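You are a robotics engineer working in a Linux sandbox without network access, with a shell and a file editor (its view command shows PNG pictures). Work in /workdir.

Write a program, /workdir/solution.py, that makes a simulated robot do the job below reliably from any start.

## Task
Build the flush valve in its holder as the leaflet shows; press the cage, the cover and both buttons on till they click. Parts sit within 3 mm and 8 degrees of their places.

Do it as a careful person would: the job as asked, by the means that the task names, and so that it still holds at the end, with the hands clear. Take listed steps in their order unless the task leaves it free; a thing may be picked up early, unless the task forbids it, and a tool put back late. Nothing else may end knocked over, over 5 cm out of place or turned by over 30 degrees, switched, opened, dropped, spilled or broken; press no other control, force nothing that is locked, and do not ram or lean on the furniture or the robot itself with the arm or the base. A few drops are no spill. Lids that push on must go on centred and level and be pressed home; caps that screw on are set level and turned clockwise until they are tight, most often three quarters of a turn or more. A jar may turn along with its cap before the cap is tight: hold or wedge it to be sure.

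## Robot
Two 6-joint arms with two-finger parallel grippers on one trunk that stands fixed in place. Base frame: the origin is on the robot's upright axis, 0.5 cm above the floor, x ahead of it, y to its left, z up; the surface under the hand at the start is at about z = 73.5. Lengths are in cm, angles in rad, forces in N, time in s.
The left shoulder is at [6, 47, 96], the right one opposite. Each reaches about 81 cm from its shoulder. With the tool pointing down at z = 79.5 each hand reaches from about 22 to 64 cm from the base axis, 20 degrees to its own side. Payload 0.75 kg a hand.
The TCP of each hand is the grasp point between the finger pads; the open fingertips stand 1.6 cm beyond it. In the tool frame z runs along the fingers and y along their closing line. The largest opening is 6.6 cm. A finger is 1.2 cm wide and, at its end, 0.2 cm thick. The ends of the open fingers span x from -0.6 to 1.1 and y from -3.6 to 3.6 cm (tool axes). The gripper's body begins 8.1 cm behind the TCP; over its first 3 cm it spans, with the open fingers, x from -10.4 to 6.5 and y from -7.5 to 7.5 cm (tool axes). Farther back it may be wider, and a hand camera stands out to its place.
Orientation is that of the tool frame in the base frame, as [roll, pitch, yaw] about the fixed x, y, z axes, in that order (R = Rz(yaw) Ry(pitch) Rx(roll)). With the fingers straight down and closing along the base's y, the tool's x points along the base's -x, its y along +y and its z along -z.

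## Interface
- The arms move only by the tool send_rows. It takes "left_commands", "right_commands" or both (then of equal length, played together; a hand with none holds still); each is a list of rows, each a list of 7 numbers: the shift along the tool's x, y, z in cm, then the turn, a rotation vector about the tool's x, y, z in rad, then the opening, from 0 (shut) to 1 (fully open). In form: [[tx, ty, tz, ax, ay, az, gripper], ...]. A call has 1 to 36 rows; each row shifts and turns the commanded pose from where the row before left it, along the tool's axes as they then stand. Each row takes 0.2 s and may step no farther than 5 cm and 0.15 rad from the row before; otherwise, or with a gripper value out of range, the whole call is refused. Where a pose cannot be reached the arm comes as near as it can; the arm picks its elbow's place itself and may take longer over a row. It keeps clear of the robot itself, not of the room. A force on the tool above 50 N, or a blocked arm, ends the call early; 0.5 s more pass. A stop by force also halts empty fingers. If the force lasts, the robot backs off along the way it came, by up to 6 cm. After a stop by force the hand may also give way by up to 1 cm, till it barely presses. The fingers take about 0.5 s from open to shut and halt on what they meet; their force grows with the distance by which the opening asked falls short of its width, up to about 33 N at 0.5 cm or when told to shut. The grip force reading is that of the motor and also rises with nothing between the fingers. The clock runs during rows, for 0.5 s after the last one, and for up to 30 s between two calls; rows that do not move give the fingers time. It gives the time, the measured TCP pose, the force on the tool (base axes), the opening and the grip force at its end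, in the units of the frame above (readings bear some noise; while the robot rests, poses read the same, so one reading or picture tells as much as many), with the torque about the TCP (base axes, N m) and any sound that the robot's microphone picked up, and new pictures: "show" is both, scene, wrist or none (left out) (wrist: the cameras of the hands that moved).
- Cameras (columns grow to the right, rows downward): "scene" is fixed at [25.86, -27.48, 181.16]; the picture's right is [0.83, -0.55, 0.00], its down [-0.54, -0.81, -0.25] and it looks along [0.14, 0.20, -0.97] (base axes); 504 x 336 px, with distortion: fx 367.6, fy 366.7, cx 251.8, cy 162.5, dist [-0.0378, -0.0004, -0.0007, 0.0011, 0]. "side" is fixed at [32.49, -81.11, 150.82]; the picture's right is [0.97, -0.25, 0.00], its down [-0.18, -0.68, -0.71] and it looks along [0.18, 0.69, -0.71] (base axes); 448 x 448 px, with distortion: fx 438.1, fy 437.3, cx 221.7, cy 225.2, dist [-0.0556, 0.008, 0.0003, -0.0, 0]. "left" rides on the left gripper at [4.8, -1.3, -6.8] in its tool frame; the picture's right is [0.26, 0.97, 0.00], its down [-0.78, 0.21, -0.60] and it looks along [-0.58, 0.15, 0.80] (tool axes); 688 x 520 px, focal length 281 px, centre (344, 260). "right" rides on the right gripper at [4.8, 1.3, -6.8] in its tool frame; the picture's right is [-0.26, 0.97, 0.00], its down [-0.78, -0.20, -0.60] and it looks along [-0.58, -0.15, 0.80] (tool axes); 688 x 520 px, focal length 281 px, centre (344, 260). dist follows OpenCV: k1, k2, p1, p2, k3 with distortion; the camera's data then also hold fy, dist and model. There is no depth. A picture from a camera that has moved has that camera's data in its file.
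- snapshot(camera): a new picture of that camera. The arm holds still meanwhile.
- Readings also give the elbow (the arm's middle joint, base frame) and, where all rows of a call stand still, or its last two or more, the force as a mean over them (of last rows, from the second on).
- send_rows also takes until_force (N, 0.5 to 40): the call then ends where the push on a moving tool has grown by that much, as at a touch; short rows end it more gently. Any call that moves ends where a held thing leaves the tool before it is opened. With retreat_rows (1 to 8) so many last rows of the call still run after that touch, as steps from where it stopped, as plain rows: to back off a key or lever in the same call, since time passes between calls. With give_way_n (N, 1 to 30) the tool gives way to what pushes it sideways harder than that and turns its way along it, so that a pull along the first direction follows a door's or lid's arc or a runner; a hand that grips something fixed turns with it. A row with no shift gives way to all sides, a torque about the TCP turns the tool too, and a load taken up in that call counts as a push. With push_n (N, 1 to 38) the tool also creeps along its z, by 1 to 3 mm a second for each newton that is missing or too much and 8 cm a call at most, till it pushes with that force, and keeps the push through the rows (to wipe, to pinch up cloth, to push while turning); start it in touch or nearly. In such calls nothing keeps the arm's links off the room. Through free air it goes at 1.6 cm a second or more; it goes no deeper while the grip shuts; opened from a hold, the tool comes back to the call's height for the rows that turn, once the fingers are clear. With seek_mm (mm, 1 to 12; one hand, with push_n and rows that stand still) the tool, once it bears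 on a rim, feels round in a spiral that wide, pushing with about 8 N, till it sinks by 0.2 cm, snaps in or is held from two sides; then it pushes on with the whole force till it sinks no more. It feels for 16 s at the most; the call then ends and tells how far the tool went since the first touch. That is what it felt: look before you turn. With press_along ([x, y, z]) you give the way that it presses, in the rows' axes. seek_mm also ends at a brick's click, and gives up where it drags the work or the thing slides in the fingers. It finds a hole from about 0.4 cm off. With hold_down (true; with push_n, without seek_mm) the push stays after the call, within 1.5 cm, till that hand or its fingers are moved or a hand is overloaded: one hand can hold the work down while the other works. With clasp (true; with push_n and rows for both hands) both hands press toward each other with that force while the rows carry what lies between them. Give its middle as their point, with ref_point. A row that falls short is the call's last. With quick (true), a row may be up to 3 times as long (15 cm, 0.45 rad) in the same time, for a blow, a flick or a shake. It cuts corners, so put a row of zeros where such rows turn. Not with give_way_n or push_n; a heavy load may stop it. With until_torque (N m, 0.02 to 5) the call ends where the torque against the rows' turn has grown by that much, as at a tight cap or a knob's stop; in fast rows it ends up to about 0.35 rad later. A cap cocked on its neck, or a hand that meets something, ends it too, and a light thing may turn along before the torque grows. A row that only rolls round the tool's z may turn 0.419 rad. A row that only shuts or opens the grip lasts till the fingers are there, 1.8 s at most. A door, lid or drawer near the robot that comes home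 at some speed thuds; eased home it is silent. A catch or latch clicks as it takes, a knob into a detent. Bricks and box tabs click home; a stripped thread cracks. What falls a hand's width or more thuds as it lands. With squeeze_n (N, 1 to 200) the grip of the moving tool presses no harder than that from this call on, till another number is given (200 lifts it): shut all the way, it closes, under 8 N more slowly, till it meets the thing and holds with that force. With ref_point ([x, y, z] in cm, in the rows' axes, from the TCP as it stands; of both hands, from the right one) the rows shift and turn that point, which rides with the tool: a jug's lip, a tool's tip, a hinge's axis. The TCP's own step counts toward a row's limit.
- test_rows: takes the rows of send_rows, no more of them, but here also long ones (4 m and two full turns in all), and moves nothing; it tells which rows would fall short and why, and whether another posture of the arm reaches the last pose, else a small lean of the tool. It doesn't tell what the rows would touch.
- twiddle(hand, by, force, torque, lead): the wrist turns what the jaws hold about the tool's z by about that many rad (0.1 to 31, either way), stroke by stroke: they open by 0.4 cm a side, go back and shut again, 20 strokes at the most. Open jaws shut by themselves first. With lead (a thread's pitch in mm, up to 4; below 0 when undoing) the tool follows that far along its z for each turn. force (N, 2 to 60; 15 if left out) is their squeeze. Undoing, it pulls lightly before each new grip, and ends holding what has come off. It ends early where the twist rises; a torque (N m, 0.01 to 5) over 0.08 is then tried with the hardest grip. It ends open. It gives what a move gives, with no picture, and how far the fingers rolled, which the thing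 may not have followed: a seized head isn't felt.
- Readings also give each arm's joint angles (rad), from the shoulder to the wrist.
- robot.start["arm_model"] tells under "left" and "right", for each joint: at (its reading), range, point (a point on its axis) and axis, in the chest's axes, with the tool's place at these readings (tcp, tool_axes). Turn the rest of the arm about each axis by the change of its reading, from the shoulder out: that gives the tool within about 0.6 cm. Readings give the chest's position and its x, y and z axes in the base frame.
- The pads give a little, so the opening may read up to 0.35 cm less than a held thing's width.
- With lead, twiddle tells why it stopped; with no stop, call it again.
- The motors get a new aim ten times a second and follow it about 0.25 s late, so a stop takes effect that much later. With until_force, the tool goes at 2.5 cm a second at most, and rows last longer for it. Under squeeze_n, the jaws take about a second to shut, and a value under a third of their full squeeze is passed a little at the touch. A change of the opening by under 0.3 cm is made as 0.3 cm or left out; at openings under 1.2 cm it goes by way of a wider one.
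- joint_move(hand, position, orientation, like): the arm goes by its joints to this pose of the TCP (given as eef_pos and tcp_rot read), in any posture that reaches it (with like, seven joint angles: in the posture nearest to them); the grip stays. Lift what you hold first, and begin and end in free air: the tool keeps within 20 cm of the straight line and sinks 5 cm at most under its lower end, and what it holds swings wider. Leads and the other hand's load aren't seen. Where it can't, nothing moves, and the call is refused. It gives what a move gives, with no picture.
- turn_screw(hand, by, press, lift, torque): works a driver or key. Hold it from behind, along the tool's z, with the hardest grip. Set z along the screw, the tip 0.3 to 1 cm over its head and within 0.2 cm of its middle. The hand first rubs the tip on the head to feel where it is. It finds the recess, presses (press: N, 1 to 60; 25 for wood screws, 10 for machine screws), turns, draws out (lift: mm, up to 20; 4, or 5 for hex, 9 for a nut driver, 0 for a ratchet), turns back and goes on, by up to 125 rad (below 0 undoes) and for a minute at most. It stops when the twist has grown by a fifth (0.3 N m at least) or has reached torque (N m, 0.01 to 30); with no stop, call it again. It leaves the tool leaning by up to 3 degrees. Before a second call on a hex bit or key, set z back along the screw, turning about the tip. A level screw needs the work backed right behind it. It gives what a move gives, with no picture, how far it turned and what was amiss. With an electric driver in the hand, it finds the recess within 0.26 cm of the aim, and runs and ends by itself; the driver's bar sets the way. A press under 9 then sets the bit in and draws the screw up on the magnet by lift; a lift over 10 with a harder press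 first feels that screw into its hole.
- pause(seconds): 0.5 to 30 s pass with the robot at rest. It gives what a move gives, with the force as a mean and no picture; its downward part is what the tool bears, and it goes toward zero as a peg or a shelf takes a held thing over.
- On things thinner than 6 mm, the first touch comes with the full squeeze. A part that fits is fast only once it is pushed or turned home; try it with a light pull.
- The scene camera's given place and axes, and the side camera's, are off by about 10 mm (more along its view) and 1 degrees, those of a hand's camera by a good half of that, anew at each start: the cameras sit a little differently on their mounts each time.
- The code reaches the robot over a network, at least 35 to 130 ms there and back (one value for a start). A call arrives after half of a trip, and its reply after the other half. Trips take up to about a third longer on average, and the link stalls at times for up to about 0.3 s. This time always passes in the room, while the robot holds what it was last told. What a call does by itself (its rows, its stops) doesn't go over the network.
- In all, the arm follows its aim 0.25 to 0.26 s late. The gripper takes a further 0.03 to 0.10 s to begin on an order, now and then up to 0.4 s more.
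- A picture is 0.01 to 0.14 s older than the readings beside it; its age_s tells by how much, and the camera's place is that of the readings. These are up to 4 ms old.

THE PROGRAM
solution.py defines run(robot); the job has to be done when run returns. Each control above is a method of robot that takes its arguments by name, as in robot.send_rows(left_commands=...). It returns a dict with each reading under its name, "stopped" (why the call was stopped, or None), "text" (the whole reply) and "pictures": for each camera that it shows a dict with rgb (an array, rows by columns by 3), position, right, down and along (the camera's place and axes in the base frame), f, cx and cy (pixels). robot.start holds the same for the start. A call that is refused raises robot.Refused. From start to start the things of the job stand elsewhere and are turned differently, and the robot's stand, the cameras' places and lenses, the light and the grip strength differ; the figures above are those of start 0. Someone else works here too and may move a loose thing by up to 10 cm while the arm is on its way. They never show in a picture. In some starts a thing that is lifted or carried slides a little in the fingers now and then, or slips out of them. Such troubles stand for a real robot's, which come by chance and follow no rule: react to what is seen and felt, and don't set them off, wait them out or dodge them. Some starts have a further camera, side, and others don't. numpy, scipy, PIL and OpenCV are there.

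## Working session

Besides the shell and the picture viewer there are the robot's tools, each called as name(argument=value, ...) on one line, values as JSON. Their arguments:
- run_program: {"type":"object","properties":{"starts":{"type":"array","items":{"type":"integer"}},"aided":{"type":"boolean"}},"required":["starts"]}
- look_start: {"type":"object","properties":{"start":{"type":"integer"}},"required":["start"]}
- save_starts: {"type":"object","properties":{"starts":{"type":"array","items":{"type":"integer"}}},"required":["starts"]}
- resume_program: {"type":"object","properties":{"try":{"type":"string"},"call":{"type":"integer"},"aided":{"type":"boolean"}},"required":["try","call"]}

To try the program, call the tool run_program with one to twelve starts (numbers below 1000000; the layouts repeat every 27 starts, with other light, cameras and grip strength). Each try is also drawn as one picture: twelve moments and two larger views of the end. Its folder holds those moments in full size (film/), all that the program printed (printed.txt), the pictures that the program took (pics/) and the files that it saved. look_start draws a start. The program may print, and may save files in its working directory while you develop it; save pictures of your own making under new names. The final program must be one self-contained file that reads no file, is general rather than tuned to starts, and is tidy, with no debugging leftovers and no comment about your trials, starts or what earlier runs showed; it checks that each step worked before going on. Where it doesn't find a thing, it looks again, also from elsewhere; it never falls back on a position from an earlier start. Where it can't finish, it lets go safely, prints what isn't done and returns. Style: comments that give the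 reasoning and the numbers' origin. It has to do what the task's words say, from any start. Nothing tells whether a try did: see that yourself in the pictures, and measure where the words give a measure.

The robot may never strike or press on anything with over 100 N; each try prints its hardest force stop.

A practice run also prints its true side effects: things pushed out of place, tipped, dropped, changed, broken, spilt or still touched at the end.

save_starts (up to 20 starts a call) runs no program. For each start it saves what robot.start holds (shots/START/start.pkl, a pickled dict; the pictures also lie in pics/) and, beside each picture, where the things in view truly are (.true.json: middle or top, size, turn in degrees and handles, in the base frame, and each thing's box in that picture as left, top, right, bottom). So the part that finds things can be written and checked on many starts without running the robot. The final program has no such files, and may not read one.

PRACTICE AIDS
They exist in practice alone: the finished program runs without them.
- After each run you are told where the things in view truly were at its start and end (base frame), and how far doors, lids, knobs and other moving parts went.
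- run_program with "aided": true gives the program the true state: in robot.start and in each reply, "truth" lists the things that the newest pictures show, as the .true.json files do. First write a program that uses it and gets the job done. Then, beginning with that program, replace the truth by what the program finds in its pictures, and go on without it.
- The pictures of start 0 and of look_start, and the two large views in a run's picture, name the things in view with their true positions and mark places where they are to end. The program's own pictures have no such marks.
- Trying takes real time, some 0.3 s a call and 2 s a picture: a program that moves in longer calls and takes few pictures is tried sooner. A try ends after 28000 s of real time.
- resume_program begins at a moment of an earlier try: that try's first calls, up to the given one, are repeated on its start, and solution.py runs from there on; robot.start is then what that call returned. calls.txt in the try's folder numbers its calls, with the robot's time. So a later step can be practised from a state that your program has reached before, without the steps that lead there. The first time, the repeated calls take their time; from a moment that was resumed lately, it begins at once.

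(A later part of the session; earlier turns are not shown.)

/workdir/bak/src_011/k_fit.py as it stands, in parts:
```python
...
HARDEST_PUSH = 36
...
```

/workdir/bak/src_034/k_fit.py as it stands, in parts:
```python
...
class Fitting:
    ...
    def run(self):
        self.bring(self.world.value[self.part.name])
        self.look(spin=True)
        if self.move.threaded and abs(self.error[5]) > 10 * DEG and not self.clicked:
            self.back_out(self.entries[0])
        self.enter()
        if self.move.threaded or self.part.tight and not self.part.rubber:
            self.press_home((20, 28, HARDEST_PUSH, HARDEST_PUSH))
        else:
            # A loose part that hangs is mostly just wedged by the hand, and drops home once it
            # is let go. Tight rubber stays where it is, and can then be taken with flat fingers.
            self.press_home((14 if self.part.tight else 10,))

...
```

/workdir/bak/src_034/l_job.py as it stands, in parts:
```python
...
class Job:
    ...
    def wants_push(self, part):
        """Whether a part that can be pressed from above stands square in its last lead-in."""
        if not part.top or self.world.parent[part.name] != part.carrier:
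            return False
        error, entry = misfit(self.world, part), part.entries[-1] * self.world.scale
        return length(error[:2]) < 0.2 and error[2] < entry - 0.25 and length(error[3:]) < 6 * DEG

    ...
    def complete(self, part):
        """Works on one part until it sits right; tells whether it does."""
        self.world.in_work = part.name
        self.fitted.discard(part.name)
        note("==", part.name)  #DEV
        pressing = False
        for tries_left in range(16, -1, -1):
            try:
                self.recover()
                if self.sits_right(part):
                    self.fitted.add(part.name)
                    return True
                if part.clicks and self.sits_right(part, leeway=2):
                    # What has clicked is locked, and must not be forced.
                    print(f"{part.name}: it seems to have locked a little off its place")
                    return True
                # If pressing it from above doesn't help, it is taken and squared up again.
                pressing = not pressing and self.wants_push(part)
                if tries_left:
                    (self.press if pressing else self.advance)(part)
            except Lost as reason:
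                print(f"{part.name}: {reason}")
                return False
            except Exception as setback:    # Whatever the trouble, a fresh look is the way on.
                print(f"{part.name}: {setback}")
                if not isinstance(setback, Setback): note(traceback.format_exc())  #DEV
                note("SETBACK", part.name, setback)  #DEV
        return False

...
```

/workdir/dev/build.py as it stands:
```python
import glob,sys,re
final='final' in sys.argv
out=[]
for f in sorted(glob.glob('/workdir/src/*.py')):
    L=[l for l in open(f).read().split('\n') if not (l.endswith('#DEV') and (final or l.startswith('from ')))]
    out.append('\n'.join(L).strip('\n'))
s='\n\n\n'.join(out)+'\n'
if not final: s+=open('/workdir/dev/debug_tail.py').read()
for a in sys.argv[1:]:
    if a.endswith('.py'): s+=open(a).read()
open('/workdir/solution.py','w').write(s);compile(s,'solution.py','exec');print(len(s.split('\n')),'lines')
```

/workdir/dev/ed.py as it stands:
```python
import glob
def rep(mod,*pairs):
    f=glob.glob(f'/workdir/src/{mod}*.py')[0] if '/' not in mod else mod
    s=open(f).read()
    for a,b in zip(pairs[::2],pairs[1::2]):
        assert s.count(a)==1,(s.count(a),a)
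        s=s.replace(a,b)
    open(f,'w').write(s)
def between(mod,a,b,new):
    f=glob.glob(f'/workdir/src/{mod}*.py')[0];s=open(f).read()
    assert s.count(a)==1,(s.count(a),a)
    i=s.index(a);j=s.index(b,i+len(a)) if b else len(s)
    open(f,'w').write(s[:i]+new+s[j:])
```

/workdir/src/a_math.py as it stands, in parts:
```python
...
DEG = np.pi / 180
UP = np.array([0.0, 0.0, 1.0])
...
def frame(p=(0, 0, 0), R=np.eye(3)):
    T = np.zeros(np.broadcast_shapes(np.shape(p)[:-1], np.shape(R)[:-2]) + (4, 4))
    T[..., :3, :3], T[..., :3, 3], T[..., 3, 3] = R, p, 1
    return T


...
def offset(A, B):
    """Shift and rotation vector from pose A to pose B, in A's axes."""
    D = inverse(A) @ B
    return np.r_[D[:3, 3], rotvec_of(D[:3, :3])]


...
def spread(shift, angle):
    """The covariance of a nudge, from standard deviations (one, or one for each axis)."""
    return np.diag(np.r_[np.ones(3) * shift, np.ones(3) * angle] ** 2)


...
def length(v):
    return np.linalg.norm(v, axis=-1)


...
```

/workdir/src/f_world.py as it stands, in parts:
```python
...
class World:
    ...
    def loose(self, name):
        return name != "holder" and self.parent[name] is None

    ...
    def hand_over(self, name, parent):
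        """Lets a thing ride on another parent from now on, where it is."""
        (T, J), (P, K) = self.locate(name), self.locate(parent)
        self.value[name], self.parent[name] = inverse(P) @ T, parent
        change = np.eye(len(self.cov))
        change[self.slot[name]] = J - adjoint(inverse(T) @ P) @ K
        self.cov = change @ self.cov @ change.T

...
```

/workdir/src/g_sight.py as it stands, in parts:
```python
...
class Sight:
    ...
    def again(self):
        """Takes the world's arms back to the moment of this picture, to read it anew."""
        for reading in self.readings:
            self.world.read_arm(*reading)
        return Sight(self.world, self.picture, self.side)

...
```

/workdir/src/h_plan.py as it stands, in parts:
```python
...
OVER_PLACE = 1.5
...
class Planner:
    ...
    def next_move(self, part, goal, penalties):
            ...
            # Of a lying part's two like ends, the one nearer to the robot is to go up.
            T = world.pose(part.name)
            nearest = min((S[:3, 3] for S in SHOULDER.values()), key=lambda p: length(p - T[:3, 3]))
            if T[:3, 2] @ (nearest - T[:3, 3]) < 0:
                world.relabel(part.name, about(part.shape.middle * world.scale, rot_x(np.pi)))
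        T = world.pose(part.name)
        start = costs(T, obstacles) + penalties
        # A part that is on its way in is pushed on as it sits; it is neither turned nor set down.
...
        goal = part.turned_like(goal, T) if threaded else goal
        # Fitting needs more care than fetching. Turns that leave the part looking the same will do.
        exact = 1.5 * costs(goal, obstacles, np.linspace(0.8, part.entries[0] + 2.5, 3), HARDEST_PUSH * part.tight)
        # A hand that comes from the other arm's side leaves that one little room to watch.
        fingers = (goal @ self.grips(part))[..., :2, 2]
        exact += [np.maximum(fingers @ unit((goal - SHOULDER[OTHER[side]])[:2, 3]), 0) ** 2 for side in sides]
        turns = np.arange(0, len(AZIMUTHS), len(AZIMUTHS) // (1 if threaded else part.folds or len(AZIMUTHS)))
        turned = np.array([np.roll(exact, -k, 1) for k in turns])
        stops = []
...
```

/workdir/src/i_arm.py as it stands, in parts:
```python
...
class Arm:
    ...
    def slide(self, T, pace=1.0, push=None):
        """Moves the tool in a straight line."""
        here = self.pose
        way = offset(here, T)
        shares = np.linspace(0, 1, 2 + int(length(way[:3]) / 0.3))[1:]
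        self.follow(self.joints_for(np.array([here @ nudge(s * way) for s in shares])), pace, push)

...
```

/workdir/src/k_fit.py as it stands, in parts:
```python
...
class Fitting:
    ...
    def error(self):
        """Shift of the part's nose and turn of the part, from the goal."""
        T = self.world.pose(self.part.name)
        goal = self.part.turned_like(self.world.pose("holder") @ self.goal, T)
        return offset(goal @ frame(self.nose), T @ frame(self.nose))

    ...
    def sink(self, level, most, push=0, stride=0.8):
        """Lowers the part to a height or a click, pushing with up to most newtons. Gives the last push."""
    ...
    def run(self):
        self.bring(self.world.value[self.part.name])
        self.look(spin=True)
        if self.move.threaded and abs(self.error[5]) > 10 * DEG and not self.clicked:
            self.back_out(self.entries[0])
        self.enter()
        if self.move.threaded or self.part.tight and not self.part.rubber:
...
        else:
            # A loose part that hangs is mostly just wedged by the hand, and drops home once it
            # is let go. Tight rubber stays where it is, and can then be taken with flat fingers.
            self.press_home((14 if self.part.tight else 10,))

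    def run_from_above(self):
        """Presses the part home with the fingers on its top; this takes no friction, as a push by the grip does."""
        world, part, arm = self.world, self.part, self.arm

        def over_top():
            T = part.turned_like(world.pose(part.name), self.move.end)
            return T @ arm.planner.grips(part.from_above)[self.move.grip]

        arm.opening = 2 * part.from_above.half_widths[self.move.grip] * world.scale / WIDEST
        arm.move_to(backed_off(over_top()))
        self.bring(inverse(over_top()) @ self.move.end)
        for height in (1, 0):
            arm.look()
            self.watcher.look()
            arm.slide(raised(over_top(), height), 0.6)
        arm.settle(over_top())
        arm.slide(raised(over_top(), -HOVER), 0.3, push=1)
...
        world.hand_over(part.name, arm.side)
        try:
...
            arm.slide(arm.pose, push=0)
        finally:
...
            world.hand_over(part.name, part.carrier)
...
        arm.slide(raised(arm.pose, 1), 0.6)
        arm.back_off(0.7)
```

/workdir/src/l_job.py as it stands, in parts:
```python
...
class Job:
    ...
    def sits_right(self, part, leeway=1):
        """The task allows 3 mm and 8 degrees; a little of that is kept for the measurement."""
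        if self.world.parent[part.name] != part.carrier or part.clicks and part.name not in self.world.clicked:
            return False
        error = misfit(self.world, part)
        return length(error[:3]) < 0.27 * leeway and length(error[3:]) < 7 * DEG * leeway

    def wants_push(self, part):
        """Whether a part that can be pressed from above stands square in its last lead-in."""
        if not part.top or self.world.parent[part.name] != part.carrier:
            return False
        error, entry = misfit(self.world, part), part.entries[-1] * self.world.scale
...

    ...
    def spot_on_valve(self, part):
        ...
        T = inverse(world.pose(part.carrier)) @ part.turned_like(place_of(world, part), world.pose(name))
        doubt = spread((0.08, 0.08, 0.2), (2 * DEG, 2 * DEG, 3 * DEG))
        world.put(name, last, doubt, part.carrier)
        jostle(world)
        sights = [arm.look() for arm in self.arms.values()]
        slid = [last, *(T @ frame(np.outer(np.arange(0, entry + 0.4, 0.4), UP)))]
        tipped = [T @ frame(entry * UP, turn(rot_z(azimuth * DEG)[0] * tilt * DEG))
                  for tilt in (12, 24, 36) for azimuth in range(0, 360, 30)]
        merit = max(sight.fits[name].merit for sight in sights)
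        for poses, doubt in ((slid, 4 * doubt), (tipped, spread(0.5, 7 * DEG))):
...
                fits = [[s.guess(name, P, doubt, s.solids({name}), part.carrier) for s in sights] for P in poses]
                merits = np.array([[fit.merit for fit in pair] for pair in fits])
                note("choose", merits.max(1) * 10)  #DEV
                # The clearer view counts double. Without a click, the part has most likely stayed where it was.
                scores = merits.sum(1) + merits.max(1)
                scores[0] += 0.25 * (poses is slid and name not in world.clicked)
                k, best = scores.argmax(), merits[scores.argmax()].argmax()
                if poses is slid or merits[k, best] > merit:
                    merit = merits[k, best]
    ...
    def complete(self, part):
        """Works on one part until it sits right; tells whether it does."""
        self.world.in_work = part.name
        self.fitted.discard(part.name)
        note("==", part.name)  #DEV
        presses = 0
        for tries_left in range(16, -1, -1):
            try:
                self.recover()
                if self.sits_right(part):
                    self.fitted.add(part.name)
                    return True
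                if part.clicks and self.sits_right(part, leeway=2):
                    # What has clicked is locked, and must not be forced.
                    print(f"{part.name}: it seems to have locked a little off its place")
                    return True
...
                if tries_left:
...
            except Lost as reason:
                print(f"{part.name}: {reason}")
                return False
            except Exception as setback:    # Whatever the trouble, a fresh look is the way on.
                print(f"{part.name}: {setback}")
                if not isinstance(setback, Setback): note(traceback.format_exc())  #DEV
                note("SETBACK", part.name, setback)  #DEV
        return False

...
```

```bash
cd /workdir && cat > /tmp/e.py <<'E'
from ed import *
rep('l_', '''        merit = max(sight.fits[name].merit for sight in sights)
        for poses, doubt in ((slid, 4 * doubt), (tipped, spread(0.5, 7 * DEG))):
            if merit < 0.6 or poses is slid and not self.sits_right(part):
''', '''        merit = max(sight.fits[name].merit for sight in sights)
        for poses, doubt in ((slid, 4 * doubt), (tipped, spread(0.5, 7 * DEG))):
            if merit < 0.6 or poses is slid and not (self.sits_right(part) or self.wants_push(part)):
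''',
'''return length(error[:2]) < 0.2 and error[2] < entry - 0.25 and length(error[3:]) < 6 * DEG''',
'''return length(error[:2]) < 0.4 and error[2] < entry - 0.25 and length(error[3:]) < 8 * DEG''',
'''        pressing = False
''', '''        presses = 0
''',
'''                # If pressing it from above doesn't help, it is taken and squared up again.
                pressing = not pressing and self.wants_push(part)
                if tries_left:
                    (self.press if pressing else self.advance)(part)
''', '''                # If three presses from above don't help, it is taken and squared up again.
                presses = (presses + 1) % 4 if self.wants_push(part) else 0
                if tries_left:
                    (self.press if presses else self.advance)(part)
''')
rep('k_', '''(20, 28, HARDEST_PUSH, HARDEST_PUSH)''', '''(20, 28, HARDEST_PUSH)''',
'''        world.hand_over(part.name, arm.side)
        try:
            self.sink(-0.35 if part.clicks else -0.1, HARDEST_PUSH, push=3, stride=0.25)
            arm.slide(arm.pose, push=0)
        finally:
            world.hand_over(part.name, part.carrier)
''', '''        before = world.value[part.name]
        world.hand_over(part.name, arm.side)
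        try:
            # It may stand 2 mm higher than it looks; the click or the force ends the push.
            self.sink(-0.6 if part.clicks else -0.3, HARDEST_PUSH, push=3, stride=0.25)
            arm.slide(arm.pose, push=0)
        finally:
            # It has followed the fingers down, but its lead-in has kept it from following them sideways.
            world.hand_over(part.name, part.carrier)
            world.value[part.name] = before @ frame(UP * offset(before, world.value[part.name])[2])
''')
rep('h_', '''        threaded = not world.loose(part.name) and length(offset(goal, T)[:2]) < OVER_PLACE
''', '''        # One that has tipped over on a short lead-in is lifted off like a loose one.
        tipped = part.entries[0] < 3 and goal[:3, 2] @ T[:3, 2] < np.cos(20 * DEG)
        threaded = not world.loose(part.name) and length(offset(goal, T)[:2]) < OVER_PLACE and not tipped
''')
E
dev/py /tmp/e.py; cat > dev/x_press2.py <<'E'

# leaves the buttons' hard pushes to the press from above
_press_home = Fitting.press_home
def press_home(self, forces):
    _press_home(self, (3,) if self.part.boxy and not self.move.threaded else forces)
Fitting.press_home = press_home
E
python3 dev/build.py dev/x_press2.py && python3 -c "import solution" && cp -r src bak/src_035; grep -n "def run_from_above" -A32 src/k_fit.py | tail -16
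```

```text
2512 lines
233-            self.watcher.look()
234-            arm.slide(raised(over_top(), height), 0.6)
235-        arm.settle(over_top())
236-        arm.slide(raised(over_top(), -HOVER), 0.3, push=1)
237-        before = world.value[part.name]
238-        world.hand_over(part.name, arm.side)
239-        try:
240-            # It may stand 2 mm higher than it looks; the click or the force ends the push.
241-            self.sink(-0.6 if part.clicks else -0.3, HARDEST_PUSH, push=3, stride=0.25)
242-            arm.slide(arm.pose, push=0)
243-        finally:
244-            # It has followed the fingers down, but its lead-in has kept it from following them sideways.
245-            world.hand_over(part.name, part.carrier)
246-            world.value[part.name] = before @ frame(UP * offset(before, world.value[part.name])[2])
247-        arm.slide(raised(arm.pose, 1), 0.6)
248-        arm.back_off(0.7)
```

```bash
cd /workdir && ls && wc -l src/*.py solution.py && cat dev/build.py && cat dev/x_press2.py && tail -30 solution.py
```

```text
bak
dev
pics
runs
shots
solution.py
src
start0
   128 src/a_math.py
   167 src/b_shape.py
   203 src/c_view.py
   118 src/d_robot.py
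   168 src/e_parts.py
   149 src/f_world.py
   356 src/g_sight.py
   310 src/h_plan.py
   241 src/i_arm.py
    82 src/j_scout.py
   248 src/k_fit.py
   295 src/l_job.py
  2511 solution.py
  4976 total
import glob,sys,re
final='final' in sys.argv
out=[]
for f in sorted(glob.glob('/workdir/src/*.py')):
    L=[l for l in open(f).read().split('\n') if not (l.endswith('#DEV') and (final or l.startswith('from ')))]
    out.append('\n'.join(L).strip('\n'))
s='\n\n\n'.join(out)+'\n'
if not final: s+=open('/workdir/dev/debug_tail.py').read()
for a in sys.argv[1:]:
    if a.endswith('.py'): s+=open(a).read()
open('/workdir/solution.py','w').write(s);compile(s,'solution.py','exec');print(len(s.split('\n')),'lines')

# leaves the buttons' hard pushes to the press from above
_press_home = Fitting.press_home
def press_home(self, forces):
    _press_home(self, (3,) if self.part.boxy and not self.move.threaded else forces)
Fitting.press_home = press_home
def review(self, *a, **k):
    before = _snap(self.world)
    out = _review(self, *a, **k)
    n = len(SIGHTS)
    cv2.imwrite(f's{n:03d}.jpg', self.picture.rgb[:, :, ::-1], [cv2.IMWRITE_JPEG_QUALITY, 97, cv2.IMWRITE_JPEG_SAMPLING_FACTOR, cv2.IMWRITE_JPEG_SAMPLING_FACTOR_444])
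    after = _snap(self.world); after.pop('cov')
    SIGHTS.append(dict(n=n, call=STATE['calls'], camera=self.camera, f=self.picture.f, centre=self.picture.centre, before=before, after=after, truth=dict(STATE['truth']),
                       pix={k: f._pixels()[0].astype(np.float32) for k, f in self.fits.items() if f.support}, sup={k: (f.support, f.surprise, f.amount) for k, f in self.fits.items() if f.support}))
    note(f'   #{n}', self.camera[0], len(self.seen), ' '.join(f"{k}:{f.support:.2f}/{f.surprise:.1f}" for k, f in self.fits.items() if f.support and f.amount > 30 and (f.merit < .4 or f.surprise > 4.5 or self.world.parent[k] in SHOULDER)))
    return out
def search(self, *a):
    m = set(self.world.missing); t = time.time(); _search(self, *a)
    if m - self.world.missing: note('   found', [(n, round(float(self.world.trust[n]), 2)) for n in m - self.world.missing], 'missing', len(self.world.missing) if len(self.world.missing) > 3 else self.world.missing, time.time() - t)
Sight.review, Sight.search = review, search
_run = run
def run(robot):
    try:
        _run(Spy(robot))
    except Exception:
        note(traceback.format_exc()); print(traceback.format_exc()[-600:])
    note('sim', STATE['t'], 'real', time.time() - T0, 'pictures', len(SIGHTS))
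    print(LOG[-1])
    open('log.txt', 'w').write('\n'.join(LOG) + '\n')
    pickle.dump((SIGHTS, CALLS), open('log.pkl', 'wb'))

# leaves the buttons' hard pushes to the press from above
_press_home = Fitting.press_home
def press_home(self, forces):
    _press_home(self, (3,) if self.part.boxy and not self.move.threaded else forces)
Fitting.press_home = press_home
```

```bash
cd /workdir && cat src/k_fit.py src/l_job.py
```

```text
from j_scout import *  #DEV


# ---------------------------------------------------------------------------
# Putting one held part in its place, with the other hand's camera watching.
# ---------------------------------------------------------------------------
def place_of(world, part):
    """Where a part belongs, going by where its host has come to sit."""
    T = world.pose(part.host) @ frame(part.place * world.scale)
    if part.host == "cage":
        # The cage has no direction of its own.
        T = T @ frame(R=rot_z(yaw_of(inverse(T) @ world.pose("seat"))))
    if part.host == "pipe":
        # A pipe that stands too high counts against the funnel, and is pressed home along with it.
        T = raised(T, -misfit(world, PARTS["pipe"])[2])
    return T


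def misfit(world, part):
    """Shift and turn from a part's place to where it is."""
    T = world.pose(part.name)
    return offset(part.turned_like(place_of(world, part), T), T)


def jostle(world):
    """The seat only lies on its gasket, so a touch may shift and rock it with all that it carries."""
    if world.parent["seat"] == "holder":
        A = adjoint(frame(2.2 * UP))
        world.loosen("seat", A @ spread((0.05, 0.05, 0.01), 0.5 * DEG) @ A.T)


def check_axis(world, part, sights):
    """Makes sure of how a part in a hand or on the valve is turned round its axis, or slid along it."""
    name, parent = part.name, world.parent[part.name]
    doubt = spread((0.05, 0.05, 0.05 if part.folds else 0.15), (DEG, DEG, 5 * DEG))
    poses = world.value[name] @ np.array([frame(), *part.false_spins, *part.false_shifts])
    merits = np.array([sum(s.guess(name, P, doubt, s.solids({name}), parent).merit for s in sights) for P in poses])
    # The right pose leads the wrong ones by about 0.1 or more.
    if merits.max() > merits[0] + 0.06:
        note("spun", name, offset(poses[0], poses[merits.argmax()])[2::3], merits[0], merits.max())  #DEV
        world.put(name, poses[merits.argmax()], doubt, parent)
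        for sight in sights:
            sight.follow(name)


class Fitting:
    def __init__(self, arm, part, move):
        self.arm, self.watcher, self.part, self.move, self.world = arm, arm.other, part, move, arm.world
        self.entries = np.array(part.entries) * self.world.scale
        # Below these heights it is sure to be in each lead-in.
        self.insides = np.maximum(self.entries - part.bite, 0.25)
        self.planned_hold = inverse(arm.planner.grips(part)[move.grip])
        self.take_aim()

    def take_aim(self, guide=None):
        """Fixes the goal on the holder, so that it doesn't follow a host that the hand pushes aside."""
        world = self.world
        goal = self.part.turned_like(place_of(world, self.part), self.move.end)
        self.nose = self.part.nose * world.scale * bool(guide)
        if guide:
            top = apply(inverse(goal) @ world.pose(guide), SHAPES[guide].height * world.scale * UP)
            goal = goal @ frame((top - self.nose) * (1, 1, 0))
        self.goal = inverse(world.pose("holder")) @ goal

    @property
    def error(self):
        """Shift of the part's nose and turn of the part, from the goal."""
        T = self.world.pose(self.part.name)
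        goal = self.part.turned_like(self.world.pose("holder") @ self.goal, T)
        return offset(goal @ frame(self.nose), T @ frame(self.nose))

    @property
    def height(self):
        return self.error[2]

    @property
    def clicked(self):
        return self.part.clicks and self.part.name in self.world.clicked

    @property
    def led(self):
        """Tight rubber leans as it is pushed; a hand that leant along would only cock it more."""
        return self.part.rubber and self.part.tight and self.height < self.insides[0]

    def tool_for(self, height):
        world, part = self.world, self.part
        hold = world.value[part.name]
        if self.led:
            hold = about(apply(hold, part.shape.middle), self.planned_hold[:3, :3] @ hold[:3, :3].T) @ hold
        return world.pose("holder") @ self.goal @ frame(height * UP) @ inverse(hold)

    def look(self, shift=0.12, angle=2.5 * DEG, spin=False):
        """Both cameras see how the part sits in the hand, given about how far it may have slid and pivoted."""
        arm = self.arm
        e0 = self.error  #DEV
        clear = [arm.check_hold(shift, angle), self.part.name in self.watcher.look().seen]
        # Rubber bends in the grip, and then matches its model less well.
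        if not any(clear) and not self.part.rubber:
            raise Setback("it doesn't show clearly in the hand")
        if spin or len(self.part.false_shifts):
            check_axis(self.world, self.part, (arm.sight, self.watcher.sight))
        note("error", *(e / np.repeat([.1, DEG], 3) for e in (e0, self.error)))  #DEV
        pivoted = length(offset(self.planned_hold, self.world.value[self.part.name])[3:])
        room = hand_shapes(arm.gap)[2].distance(self.tool_for(0.8)[None], arm.planner.obstacles())[0]
        if pivoted > (8 if room < 0 and not self.led else 25) * DEG:
            raise Setback("it has turned too far in the fingers")

    def ease_and_look(self):
        self.arm.slide(self.arm.pose, push=0)
        jostle(self.world)
        self.look()

    def square(self, within):
        return length(self.error[:2]) < within and length(self.error[3:]) < 5 * DEG

    def bring(self, hold):
        """Brings the watcher to its post and, unless it is on its way in already, the part over its place."""
        part, arm, watcher = self.part, self.arm, self.watcher
        entry, end = self.entries[0], self.move.end
        busy = [raised(end, h) @ inverse(hold) for h in (entry, 0, entry + 2.5, entry + 6.5)]
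        focus = end[:3, 3] + UP * (0.6 * entry + 0.3 * part.shape.height)
        post = arm.planner.vantage(watcher.side, focus, UP, (16, 19, 22, 26, 31, 37), (30, 40, 20, 10),
                                   busy + [backed_off(busy[1])], apply(raised(end, entry), part.shape.skin[::3]))
        watcher.opening = 1.0
        early = post is not None and arm.planner.arm_gaps(watcher.side, watcher.joints_for(post)).min() > 6
        early = early and watcher.try_move(post)
        if not self.move.threaded:
            arm.move_to(busy[2], margin=3 if early else 10)
        if post is not None and not early:
            if arm.planner.arm_gaps(watcher.side, watcher.joints_for(post)).min() < 3:
                watcher.park()
            watcher.try_move(post)

    def sink(self, level, most, push=0, stride=0.8):
        """Lowers the part to a height or a click, pushing with up to most newtons. Gives the last push."""
        arm, astray = self.arm, length(self.error[:2]) + 0.3
        for _ in range(50):
            before = self.height
            # Pushed hard onto a rim, a part makes the soft arm skid sideways.
            skids = push > 12 and length(self.error[:2]) > astray
            if before < level or self.clicked or skids:
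                break
            step = np.clip(before - max(level - 0.15, -0.1), 0.15, stride)
            arm.slide(self.tool_for(before - step), 0.4, push=push)
            note("sink", round(push), self.error / np.repeat([.1, DEG], 3), arm.reply[arm.side + "_force"], arm.gap)  #DEV
            lag = step - (before - self.height)
            stuck = lag > 0.7 * step
            if stuck and push >= most:
                break
            # An arm that lags bears down with about 6 N a cm, but also sideways; so its lag is
            # turned into a straight push for the next step, and slow going is met with short steps.
            push = np.clip(push + 6 * (lag - 0.05) + 3 * stuck, 0, most)
            stride = np.clip(2 * (step - lag), 0.2, 0.8)
        return push

    def back_out(self, entry):
        self.arm.slide(raised(self.arm.pose, max(entry + 1.3 - self.height, 0.5)))
        jostle(self.world)

    def enter(self):
        """Gets the part past its lead-ins. The arm scatters by a millimetre, so it may take some tries."""
        arm, failures = self.arm, 0
        while self.height > self.insides[-1] and not self.clicked:
            k = np.argmax(self.height > self.insides)
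            entry, inside, guide = self.entries[k], self.insides[k], None if k else self.part.guide
            depth = max(entry - 0.52, 0.18)
            self.take_aim(guide)
            self.sink(entry + 1, 8)
            self.look(0.05, 1.5 * DEG, spin=failures > 0)
            self.take_aim(guide)
            nose = apply(self.world.value[self.part.name], self.nose)
            arm.settle(self.tool_for(min(entry + 0.35, self.height)), nose)
            self.sink(depth, 4)
            self.ease_and_look()
            # If it is stuck although centred, the fit is a tight one and wants a firm push.
            # Only rubber and catches need their full force right at the lead-in.
            if self.height > inside and self.square(0.1 + 0.02 * failures):
                firm = 14 + failures * (4 if self.part.rubber or self.part.clicks else 1)
                self.sink(depth - 0.05, min(firm, HARDEST_PUSH), push=6, stride=0.2)
                self.ease_and_look()
            if self.height > inside and not self.clicked:
                failures += 1
                if failures > 7:
                    raise Setback("it doesn't go in")
                self.back_out(entry)

    def press_home(self, forces):
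        """Presses in rounds, each harder, and looks between them: the part may have slid in the fingers."""
        part, arm = self.part, self.arm
        for most in forces:
            self.take_aim()
            hold = self.world.value[part.name]
            # Under a hard push the pads and the gasket give by up to 3 mm.
            push = self.sink(-0.35 if part.clicks else 0.12, most, stride=0.25 if part.tight else 0.8)
            if not part.clicks and self.height < 0.12:
                arm.slide(self.tool_for(self.height - 0.15), push=push + 3)
            self.ease_and_look()
            if self.clicked or not part.clicks and self.height < 0.17:
                return
            # Once the fingers slide on it, a harder push would only make them skid down its side.
            if part.top and offset(hold, self.world.value[part.name])[2] > 0.2:
                return
            if part.clicks and not self.square(0.15):
                # Drawn back a little, a jammed part comes free and can be squared up.
                arm.slide(self.tool_for(self.height + 0.4), push=0)

    def run(self):
        self.bring(self.world.value[self.part.name])
        self.look(spin=True)
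        if self.move.threaded and abs(self.error[5]) > 10 * DEG and not self.clicked:
            self.back_out(self.entries[0])
        self.enter()
        if self.move.threaded or self.part.tight and not self.part.rubber:
            self.press_home((20, 28, HARDEST_PUSH))
        else:
            # A loose part that hangs is mostly just wedged by the hand, and drops home once it
            # is let go. Tight rubber stays where it is, and can then be taken with flat fingers.
            self.press_home((14 if self.part.tight else 10,))

    def run_from_above(self):
        """Presses the part home with the fingers on its top; this takes no friction, as a push by the grip does."""
        world, part, arm = self.world, self.part, self.arm

        def over_top():
            T = part.turned_like(world.pose(part.name), self.move.end)
            return T @ arm.planner.grips(part.from_above)[self.move.grip]

        arm.opening = 2 * part.from_above.half_widths[self.move.grip] * world.scale / WIDEST
        arm.move_to(backed_off(over_top()))
        self.bring(inverse(over_top()) @ self.move.end)
        for height in (1, 0):
            arm.look()
            self.watcher.look()
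            arm.slide(raised(over_top(), height), 0.6)
        arm.settle(over_top())
        arm.slide(raised(over_top(), -HOVER), 0.3, push=1)
        before = world.value[part.name]
        world.hand_over(part.name, arm.side)
        try:
            # It may stand 2 mm higher than it looks; the click or the force ends the push.
            self.sink(-0.6 if part.clicks else -0.3, HARDEST_PUSH, push=3, stride=0.25)
            arm.slide(arm.pose, push=0)
        finally:
            # It has followed the fingers down, but its lead-in has kept it from following them sideways.
            world.hand_over(part.name, part.carrier)
            world.value[part.name] = before @ frame(UP * offset(before, world.value[part.name])[2])
        arm.slide(raised(arm.pose, 1), 0.6)
        arm.back_off(0.7)
from k_fit import *  #DEV


# ---------------------------------------------------------------------------
# The job: fetch, fit, check; after a setback, look afresh and go on.
# ---------------------------------------------------------------------------
class Lost(Exception):
    """The job can't go on."""


class Job:
    def __init__(self, robot):
        self.robot, self.world = robot, World()
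        self.planner = Planner(self.world)
        self.arms = {}
        for side in SHOULDER:
            self.arms[side] = Arm(robot, self.planner, self.arms, side)
        self.scout = Scout(self.world, self.planner, self.arms)
        self.fitted = set()
        self.penalties = collections.defaultdict(lambda: np.zeros((len(SHOULDER), *TILTS.shape)))

    def sits_right(self, part, leeway=1):
        """The task allows 3 mm and 8 degrees; a little of that is kept for the measurement."""
        if self.world.parent[part.name] != part.carrier or part.clicks and part.name not in self.world.clicked:
            return False
        error = misfit(self.world, part)
        return length(error[:3]) < 0.27 * leeway and length(error[3:]) < 7 * DEG * leeway

    def wants_push(self, part):
        """Whether a part that can be pressed from above stands square in its last lead-in."""
        if not part.top or self.world.parent[part.name] != part.carrier:
            return False
        error, entry = misfit(self.world, part), part.entries[-1] * self.world.scale
        return length(error[:2]) < 0.4 and error[2] < entry - 0.25 and length(error[3:]) < 8 * DEG

    def shun(self, part, move):
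        """Makes a grip that failed, and those like it, dearer for the next plan."""
        unlike = np.hypot(wrap(AZIMUTHS - AZIMUTHS[move.grip]) / 2, wrap(TILTS - TILTS[move.grip])) / (12 * DEG)
        self.penalties[part][list(SHOULDER).index(move.side)] += np.exp(-unlike ** 2)

    def approach(self, part):
        """Plans a grip and brings the open hand before the part, until a close look agrees with the plan."""
        world, planner = self.world, self.planner
        for _ in range(6):
            if not self.scout.find({part.name}):
                self.seek_on_valve(part)
                raise Lost("it is nowhere to be seen") if part.name in world.missing else Setback("it is on the valve")
            move = planner.next_move(part, place_of(world, part), self.penalties[part])
            if move is None:
                for arm, T in self.scout.closer(world.pose(part.name)[:3, 3], 20):
                    arm.move_to(T)
                    arm.look(search=True).confirm(part)
                raise Setback("no grip reaches it")
            arm, before = self.arms[move.side], world.pose(part.name)
            arm.opening = planner.opening(part.half_widths[move.grip]) / WIDEST
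            if not arm.try_move(backed_off(before @ planner.grips(part)[move.grip], 1.2)):
                # Either end of the way may be the tight one.
                self.shun(part, move)
                arm.back_off(0.5)
                raise Setback("the way to it is blocked")
            arm.look(search=True).confirm(part)
            change = offset(before, part.turned_like(world.pose(part.name), before))
            if part.name not in world.missing and length(change * (1, 1, 1, 5, 5, 5)) < 1.2:
                return arm, move
            note("moved", part.name in world.missing, change)  #DEV
        raise Setback("it doesn't show clearly")

    def pick(self, arm, part, grip):
        world = self.world
        hold, width = self.planner.grips(part)[grip], 2 * part.half_widths[grip] * world.scale
        start = world.pose(part.name)

        def target():
            tool = part.turned_like(world.pose(part.name), start) @ hold
            return raised(tool, max(0.15 - lowest(tool, hand_shapes(arm.gap)[0].corners).min(), 0))

        arm.slide(backed_off(target(), 0.45), 1.5)
        arm.settle(backed_off(target(), 0.4), within=0.2)
        arm.slide(target(), 0.6)
        if arm.look().fits[part.name].merit < 0.4:
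            arm.sight.confirm(part)
        if part.name in world.missing or length(offset(arm.pose, target())) > 1:
            arm.back_off()
            raise Setback("it isn't between the fingers")
        arm.settle(target(), within=0.12)
        # 200 lifts the limit. Rubber is held lightly, so that it stays round; a wide disc folds at about 8 N.
        arm.shut(200 if not part.rubber else 10 if width < 3 else 3)
        note("gap", arm.gap, "expected", width, arm.reply[arm.side + "_gripper_force"])  #DEV
        # The pads give by up to 3.5 mm. A box that is taken askew turns toward the pads.
        if not (1.0 if part.askew[grip] else width - 0.5) < arm.gap < width + 0.3:
            arm.set_gap(width + SPARE)
            arm.back_off()
            world.missing.add(part.name)
            raise Setback("the fingers missed it")
        # Closing has brought it to the middle between the pads, and square to them.
        held = inverse(arm.pose) @ part.turned_like(world.pose(part.name), start)
        point = apply(held @ hold, PAD)
        across = held[:3, :3] @ hold[:3, 1] if part.boxy else unit((0, 1, 0) - held[1, 2] * held[:3, 2])
        held = frame((0, -point[1], 0)) @ about(point, swing(across, (0, 1, 0))) @ held
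        world.put(part.name, held, np.zeros((6, 6)), arm.side)
        world.handled.add(part.name)

    def set_down(self, arm, part, T=None):
        """Puts a held part on the table, at the pose T or wherever it is left most upright."""
        world = self.world
        T = self.planner.refuge(arm.side, part) if T is None else T
        if T is None:
            raise Setback("there is no room to put it down")
        arm.move_to(raised(T, 4) @ inverse(world.value[part.name]))
        arm.check_hold(0.1, 2 * DEG)
        tool = part.turned_like(T, world.pose(part.name)) @ inverse(world.value[part.name])
        arm.slide(raised(tool, 0.7))
        arm.settle(raised(tool, 0.5), within=0.2)
        arm.slide(raised(tool, -0.1), 0.3, push=1)
        arm.let_go(None)
        if min(length(rest[2] - R[2]) for rest in part.rests for R in T[:3, :3] @ rot_z(part.spins)) > 0.15:
            # It was let go leaning, and has tipped onto one face or another.
            return self.write_off(part.name)
        T = part.resting(T[:3, :3], apply(T, part.shape.middle * world.scale), world.scale)
        world.put(part.name, T, world.footing(part, T, 0.4, 6 * DEG))

    def write_off(self, name):
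        self.world.hand_over(name, None)
        self.world.missing.add(name)
        self.world.clicked.discard(name)

    def spot_on_valve(self, part):
        """Looks for a part that was let go over its place; it may have slid down, tipped or fallen off."""
        world, name = self.world, part.name
        last, entry = world.value[name], part.entries[0] * world.scale
        T = inverse(world.pose(part.carrier)) @ part.turned_like(place_of(world, part), world.pose(name))
        doubt = spread((0.08, 0.08, 0.2), (2 * DEG, 2 * DEG, 3 * DEG))
        world.put(name, last, doubt, part.carrier)
        jostle(world)
        sights = [arm.look() for arm in self.arms.values()]
        slid = [last, *(T @ frame(np.outer(np.arange(0, entry + 0.4, 0.4), UP)))]
        tipped = [T @ frame(entry * UP, turn(rot_z(azimuth * DEG)[0] * tilt * DEG))
                  for tilt in (12, 24, 36) for azimuth in range(0, 360, 30)]
        merit = max(sight.fits[name].merit for sight in sights)
        for poses, doubt in ((slid, 4 * doubt), (tipped, spread(0.5, 7 * DEG))):
            if merit < 0.6 or poses is slid and not (self.sits_right(part) or self.wants_push(part)):
                fits = [[s.guess(name, P, doubt, s.solids({name}), part.carrier) for s in sights] for P in poses]
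                merits = np.array([[fit.merit for fit in pair] for pair in fits])
                note("choose", merits.max(1) * 10)  #DEV
                # The clearer view counts double. Without a click, the part has most likely stayed where it was.
                scores = merits.sum(1) + merits.max(1)
                scores[0] += 0.25 * (poses is slid and name not in world.clicked)
                k, best = scores.argmax(), merits[scores.argmax()].argmax()
                if poses is slid or merits[k, best] > merit:
                    merit = merits[k, best]
                    world.put(name, poses[k] @ nudge(fits[k][best].step), doubt, part.carrier)
                    for sight in (sights[best], sights[1 - best]):
                        sight.follow(name)
        check_axis(world, part, sights)
        note("placed", np.array([s.fits[name].merit * 10 for s in sights]), misfit(world, part) / np.repeat([.1, DEG], 3))  #DEV
        if merit < (0.4 if name in world.clicked else 0.5):
            self.write_off(name)

    def watch(self, point):
        """Turns both hands' cameras on a point of the valve; gives the arms that got there."""
        arms = []
        for arm in self.arms.values():
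            post = self.planner.vantage(arm.side, point, BESIDE_FINGERS, (20, 24), (30, 20, 40))
            arm.opening = 1.0
            if post is not None and arm.try_move(post, margin=4):
                arms.append(arm)
        return arms

    def seek_on_valve(self, part):
        place = place_of(self.world, part)
        self.watch(apply(place, part.shape.middle))
        self.world.put(part.name, inverse(self.world.pose(part.carrier)) @ place, np.zeros((6, 6)), part.carrier)
        self.world.missing.discard(part.name)
        self.spot_on_valve(part)

    def press(self, part):
        move = self.planner.next_press(part, self.penalties[part.from_above])
        if move is None:
            raise Setback("no hand reaches its top")
        # Should another press be needed, it comes from another side.
        self.shun(part.from_above, move)
        Fitting(self.arms[move.side], part, move).run_from_above()
        self.spot_on_valve(part)

    def advance(self, part):
        """Takes a part once, and fits it or sets it down for a better grip."""
        arm, move = self.approach(part)
        try:
            self.pick(arm, part, move.grip)
        except Setback:
            self.shun(part, move)
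            raise
        if not move.threaded:
            arm.slide(raised(arm.pose, 3.5))
        arm.check_hold(0.12, 3 * DEG)
        if not move.final:
            return self.set_down(arm, part, move.end)
        Fitting(arm, part, move).run()
        arm.let_go(part.carrier)
        self.spot_on_valve(part)

    def recover(self):
        """Empties both hands: what is on its way in stays there, anything else goes back on the table."""
        world = self.world
        for arm in self.arms.values():
            if arm.held:
                part = PARTS[arm.held]
                error = misfit(world, part)
                astray, above = length(error[:2]), error[2] > part.entries[0] * world.scale - part.bite + 0.15
                if arm.gripping and (astray > OVER_PLACE or above):
                    with contextlib.suppress(Blocked):
                        arm.slide(raised(arm.pose, 2))
                    self.set_down(arm, part)
                elif astray < 3 * OVER_PLACE:    # A hand that slips off a part skids on by some centimetres.
                    arm.let_go(part.carrier)
                    self.spot_on_valve(part)
                else:
                    arm.let_go(None)
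                    self.write_off(part.name)

    def complete(self, part):
        """Works on one part until it sits right; tells whether it does."""
        self.world.in_work = part.name
        self.fitted.discard(part.name)
        note("==", part.name)  #DEV
        presses = 0
        for tries_left in range(16, -1, -1):
            try:
                self.recover()
                if self.sits_right(part):
                    self.fitted.add(part.name)
                    return True
                if part.clicks and self.sits_right(part, leeway=2):
                    # What has clicked is locked, and must not be forced.
                    print(f"{part.name}: it seems to have locked a little off its place")
                    return True
                # If three presses from above don't help, it is taken and squared up again.
                presses = (presses + 1) % 4 if self.wants_push(part) else 0
                if tries_left:
                    (self.press if presses else self.advance)(part)
            except Lost as reason:
                print(f"{part.name}: {reason}")
                return False
            except Exception as setback:    # Whatever the trouble, a fresh look is the way on.
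                print(f"{part.name}: {setback}")
                if not isinstance(setback, Setback): note(traceback.format_exc())  #DEV
                note("SETBACK", part.name, setback)  #DEV
        return False

    def inspect(self, parts):
        """A last look from either side at parts that are still in the open and may have been nudged."""
        world = self.world
        for part in parts:
            world.loosen(part.name, spread(0.05, DEG))
        sights = [arm.look() for arm in self.watch(world.pose("cover")[:3, 3])]
        for name in (part.name for part in parts):
            fits = [sight.fits[name] for sight in sights if sight.fits[name].amount > 40]
            note("inspect", name, np.array([fit.merit * 10 for fit in fits]), misfit(world, PARTS[name]) / np.repeat([.1, DEG], 3))  #DEV
            if fits and max(fit.support for fit in fits) < 0.3:
                self.write_off(name)

    def build(self, steps):
        self.scout.survey(self.robot.start)
        self.scout.find(set(PARTS))
        if "holder" in self.world.missing:
            raise Lost("the holder is nowhere to be seen")
        if all(self.complete(part) for part in steps):
            # The funnel and the buttons are the only parts that nothing holds down.
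            self.inspect(steps[-3:])
            for part in steps[-3:]:
                self.complete(part)

    def finish(self):
        """Puts down whatever is held and draws both hands back; one may first have to make room for another."""
        steps = [self.recover] + [arm.park for arm in self.arms.values()]
        for _ in range(3):
            done = 0
            for step in steps:
                    step()
                    done += 1
            if done == len(steps):
                return


def run(robot):
    job, steps = Job(robot), list(PARTS.values())[1:]
    try:
        job.build(steps)
    except Exception as reason:    # The hands must be emptied and drawn back whatever went wrong.
        print(f"Stopped: {reason}")
    finally:
        job.finish()
    left = [part.name for part in steps if part.name not in job.fitted]
    print("Not fitted: " + ", ".join(left) if left else "The valve is built.")
```

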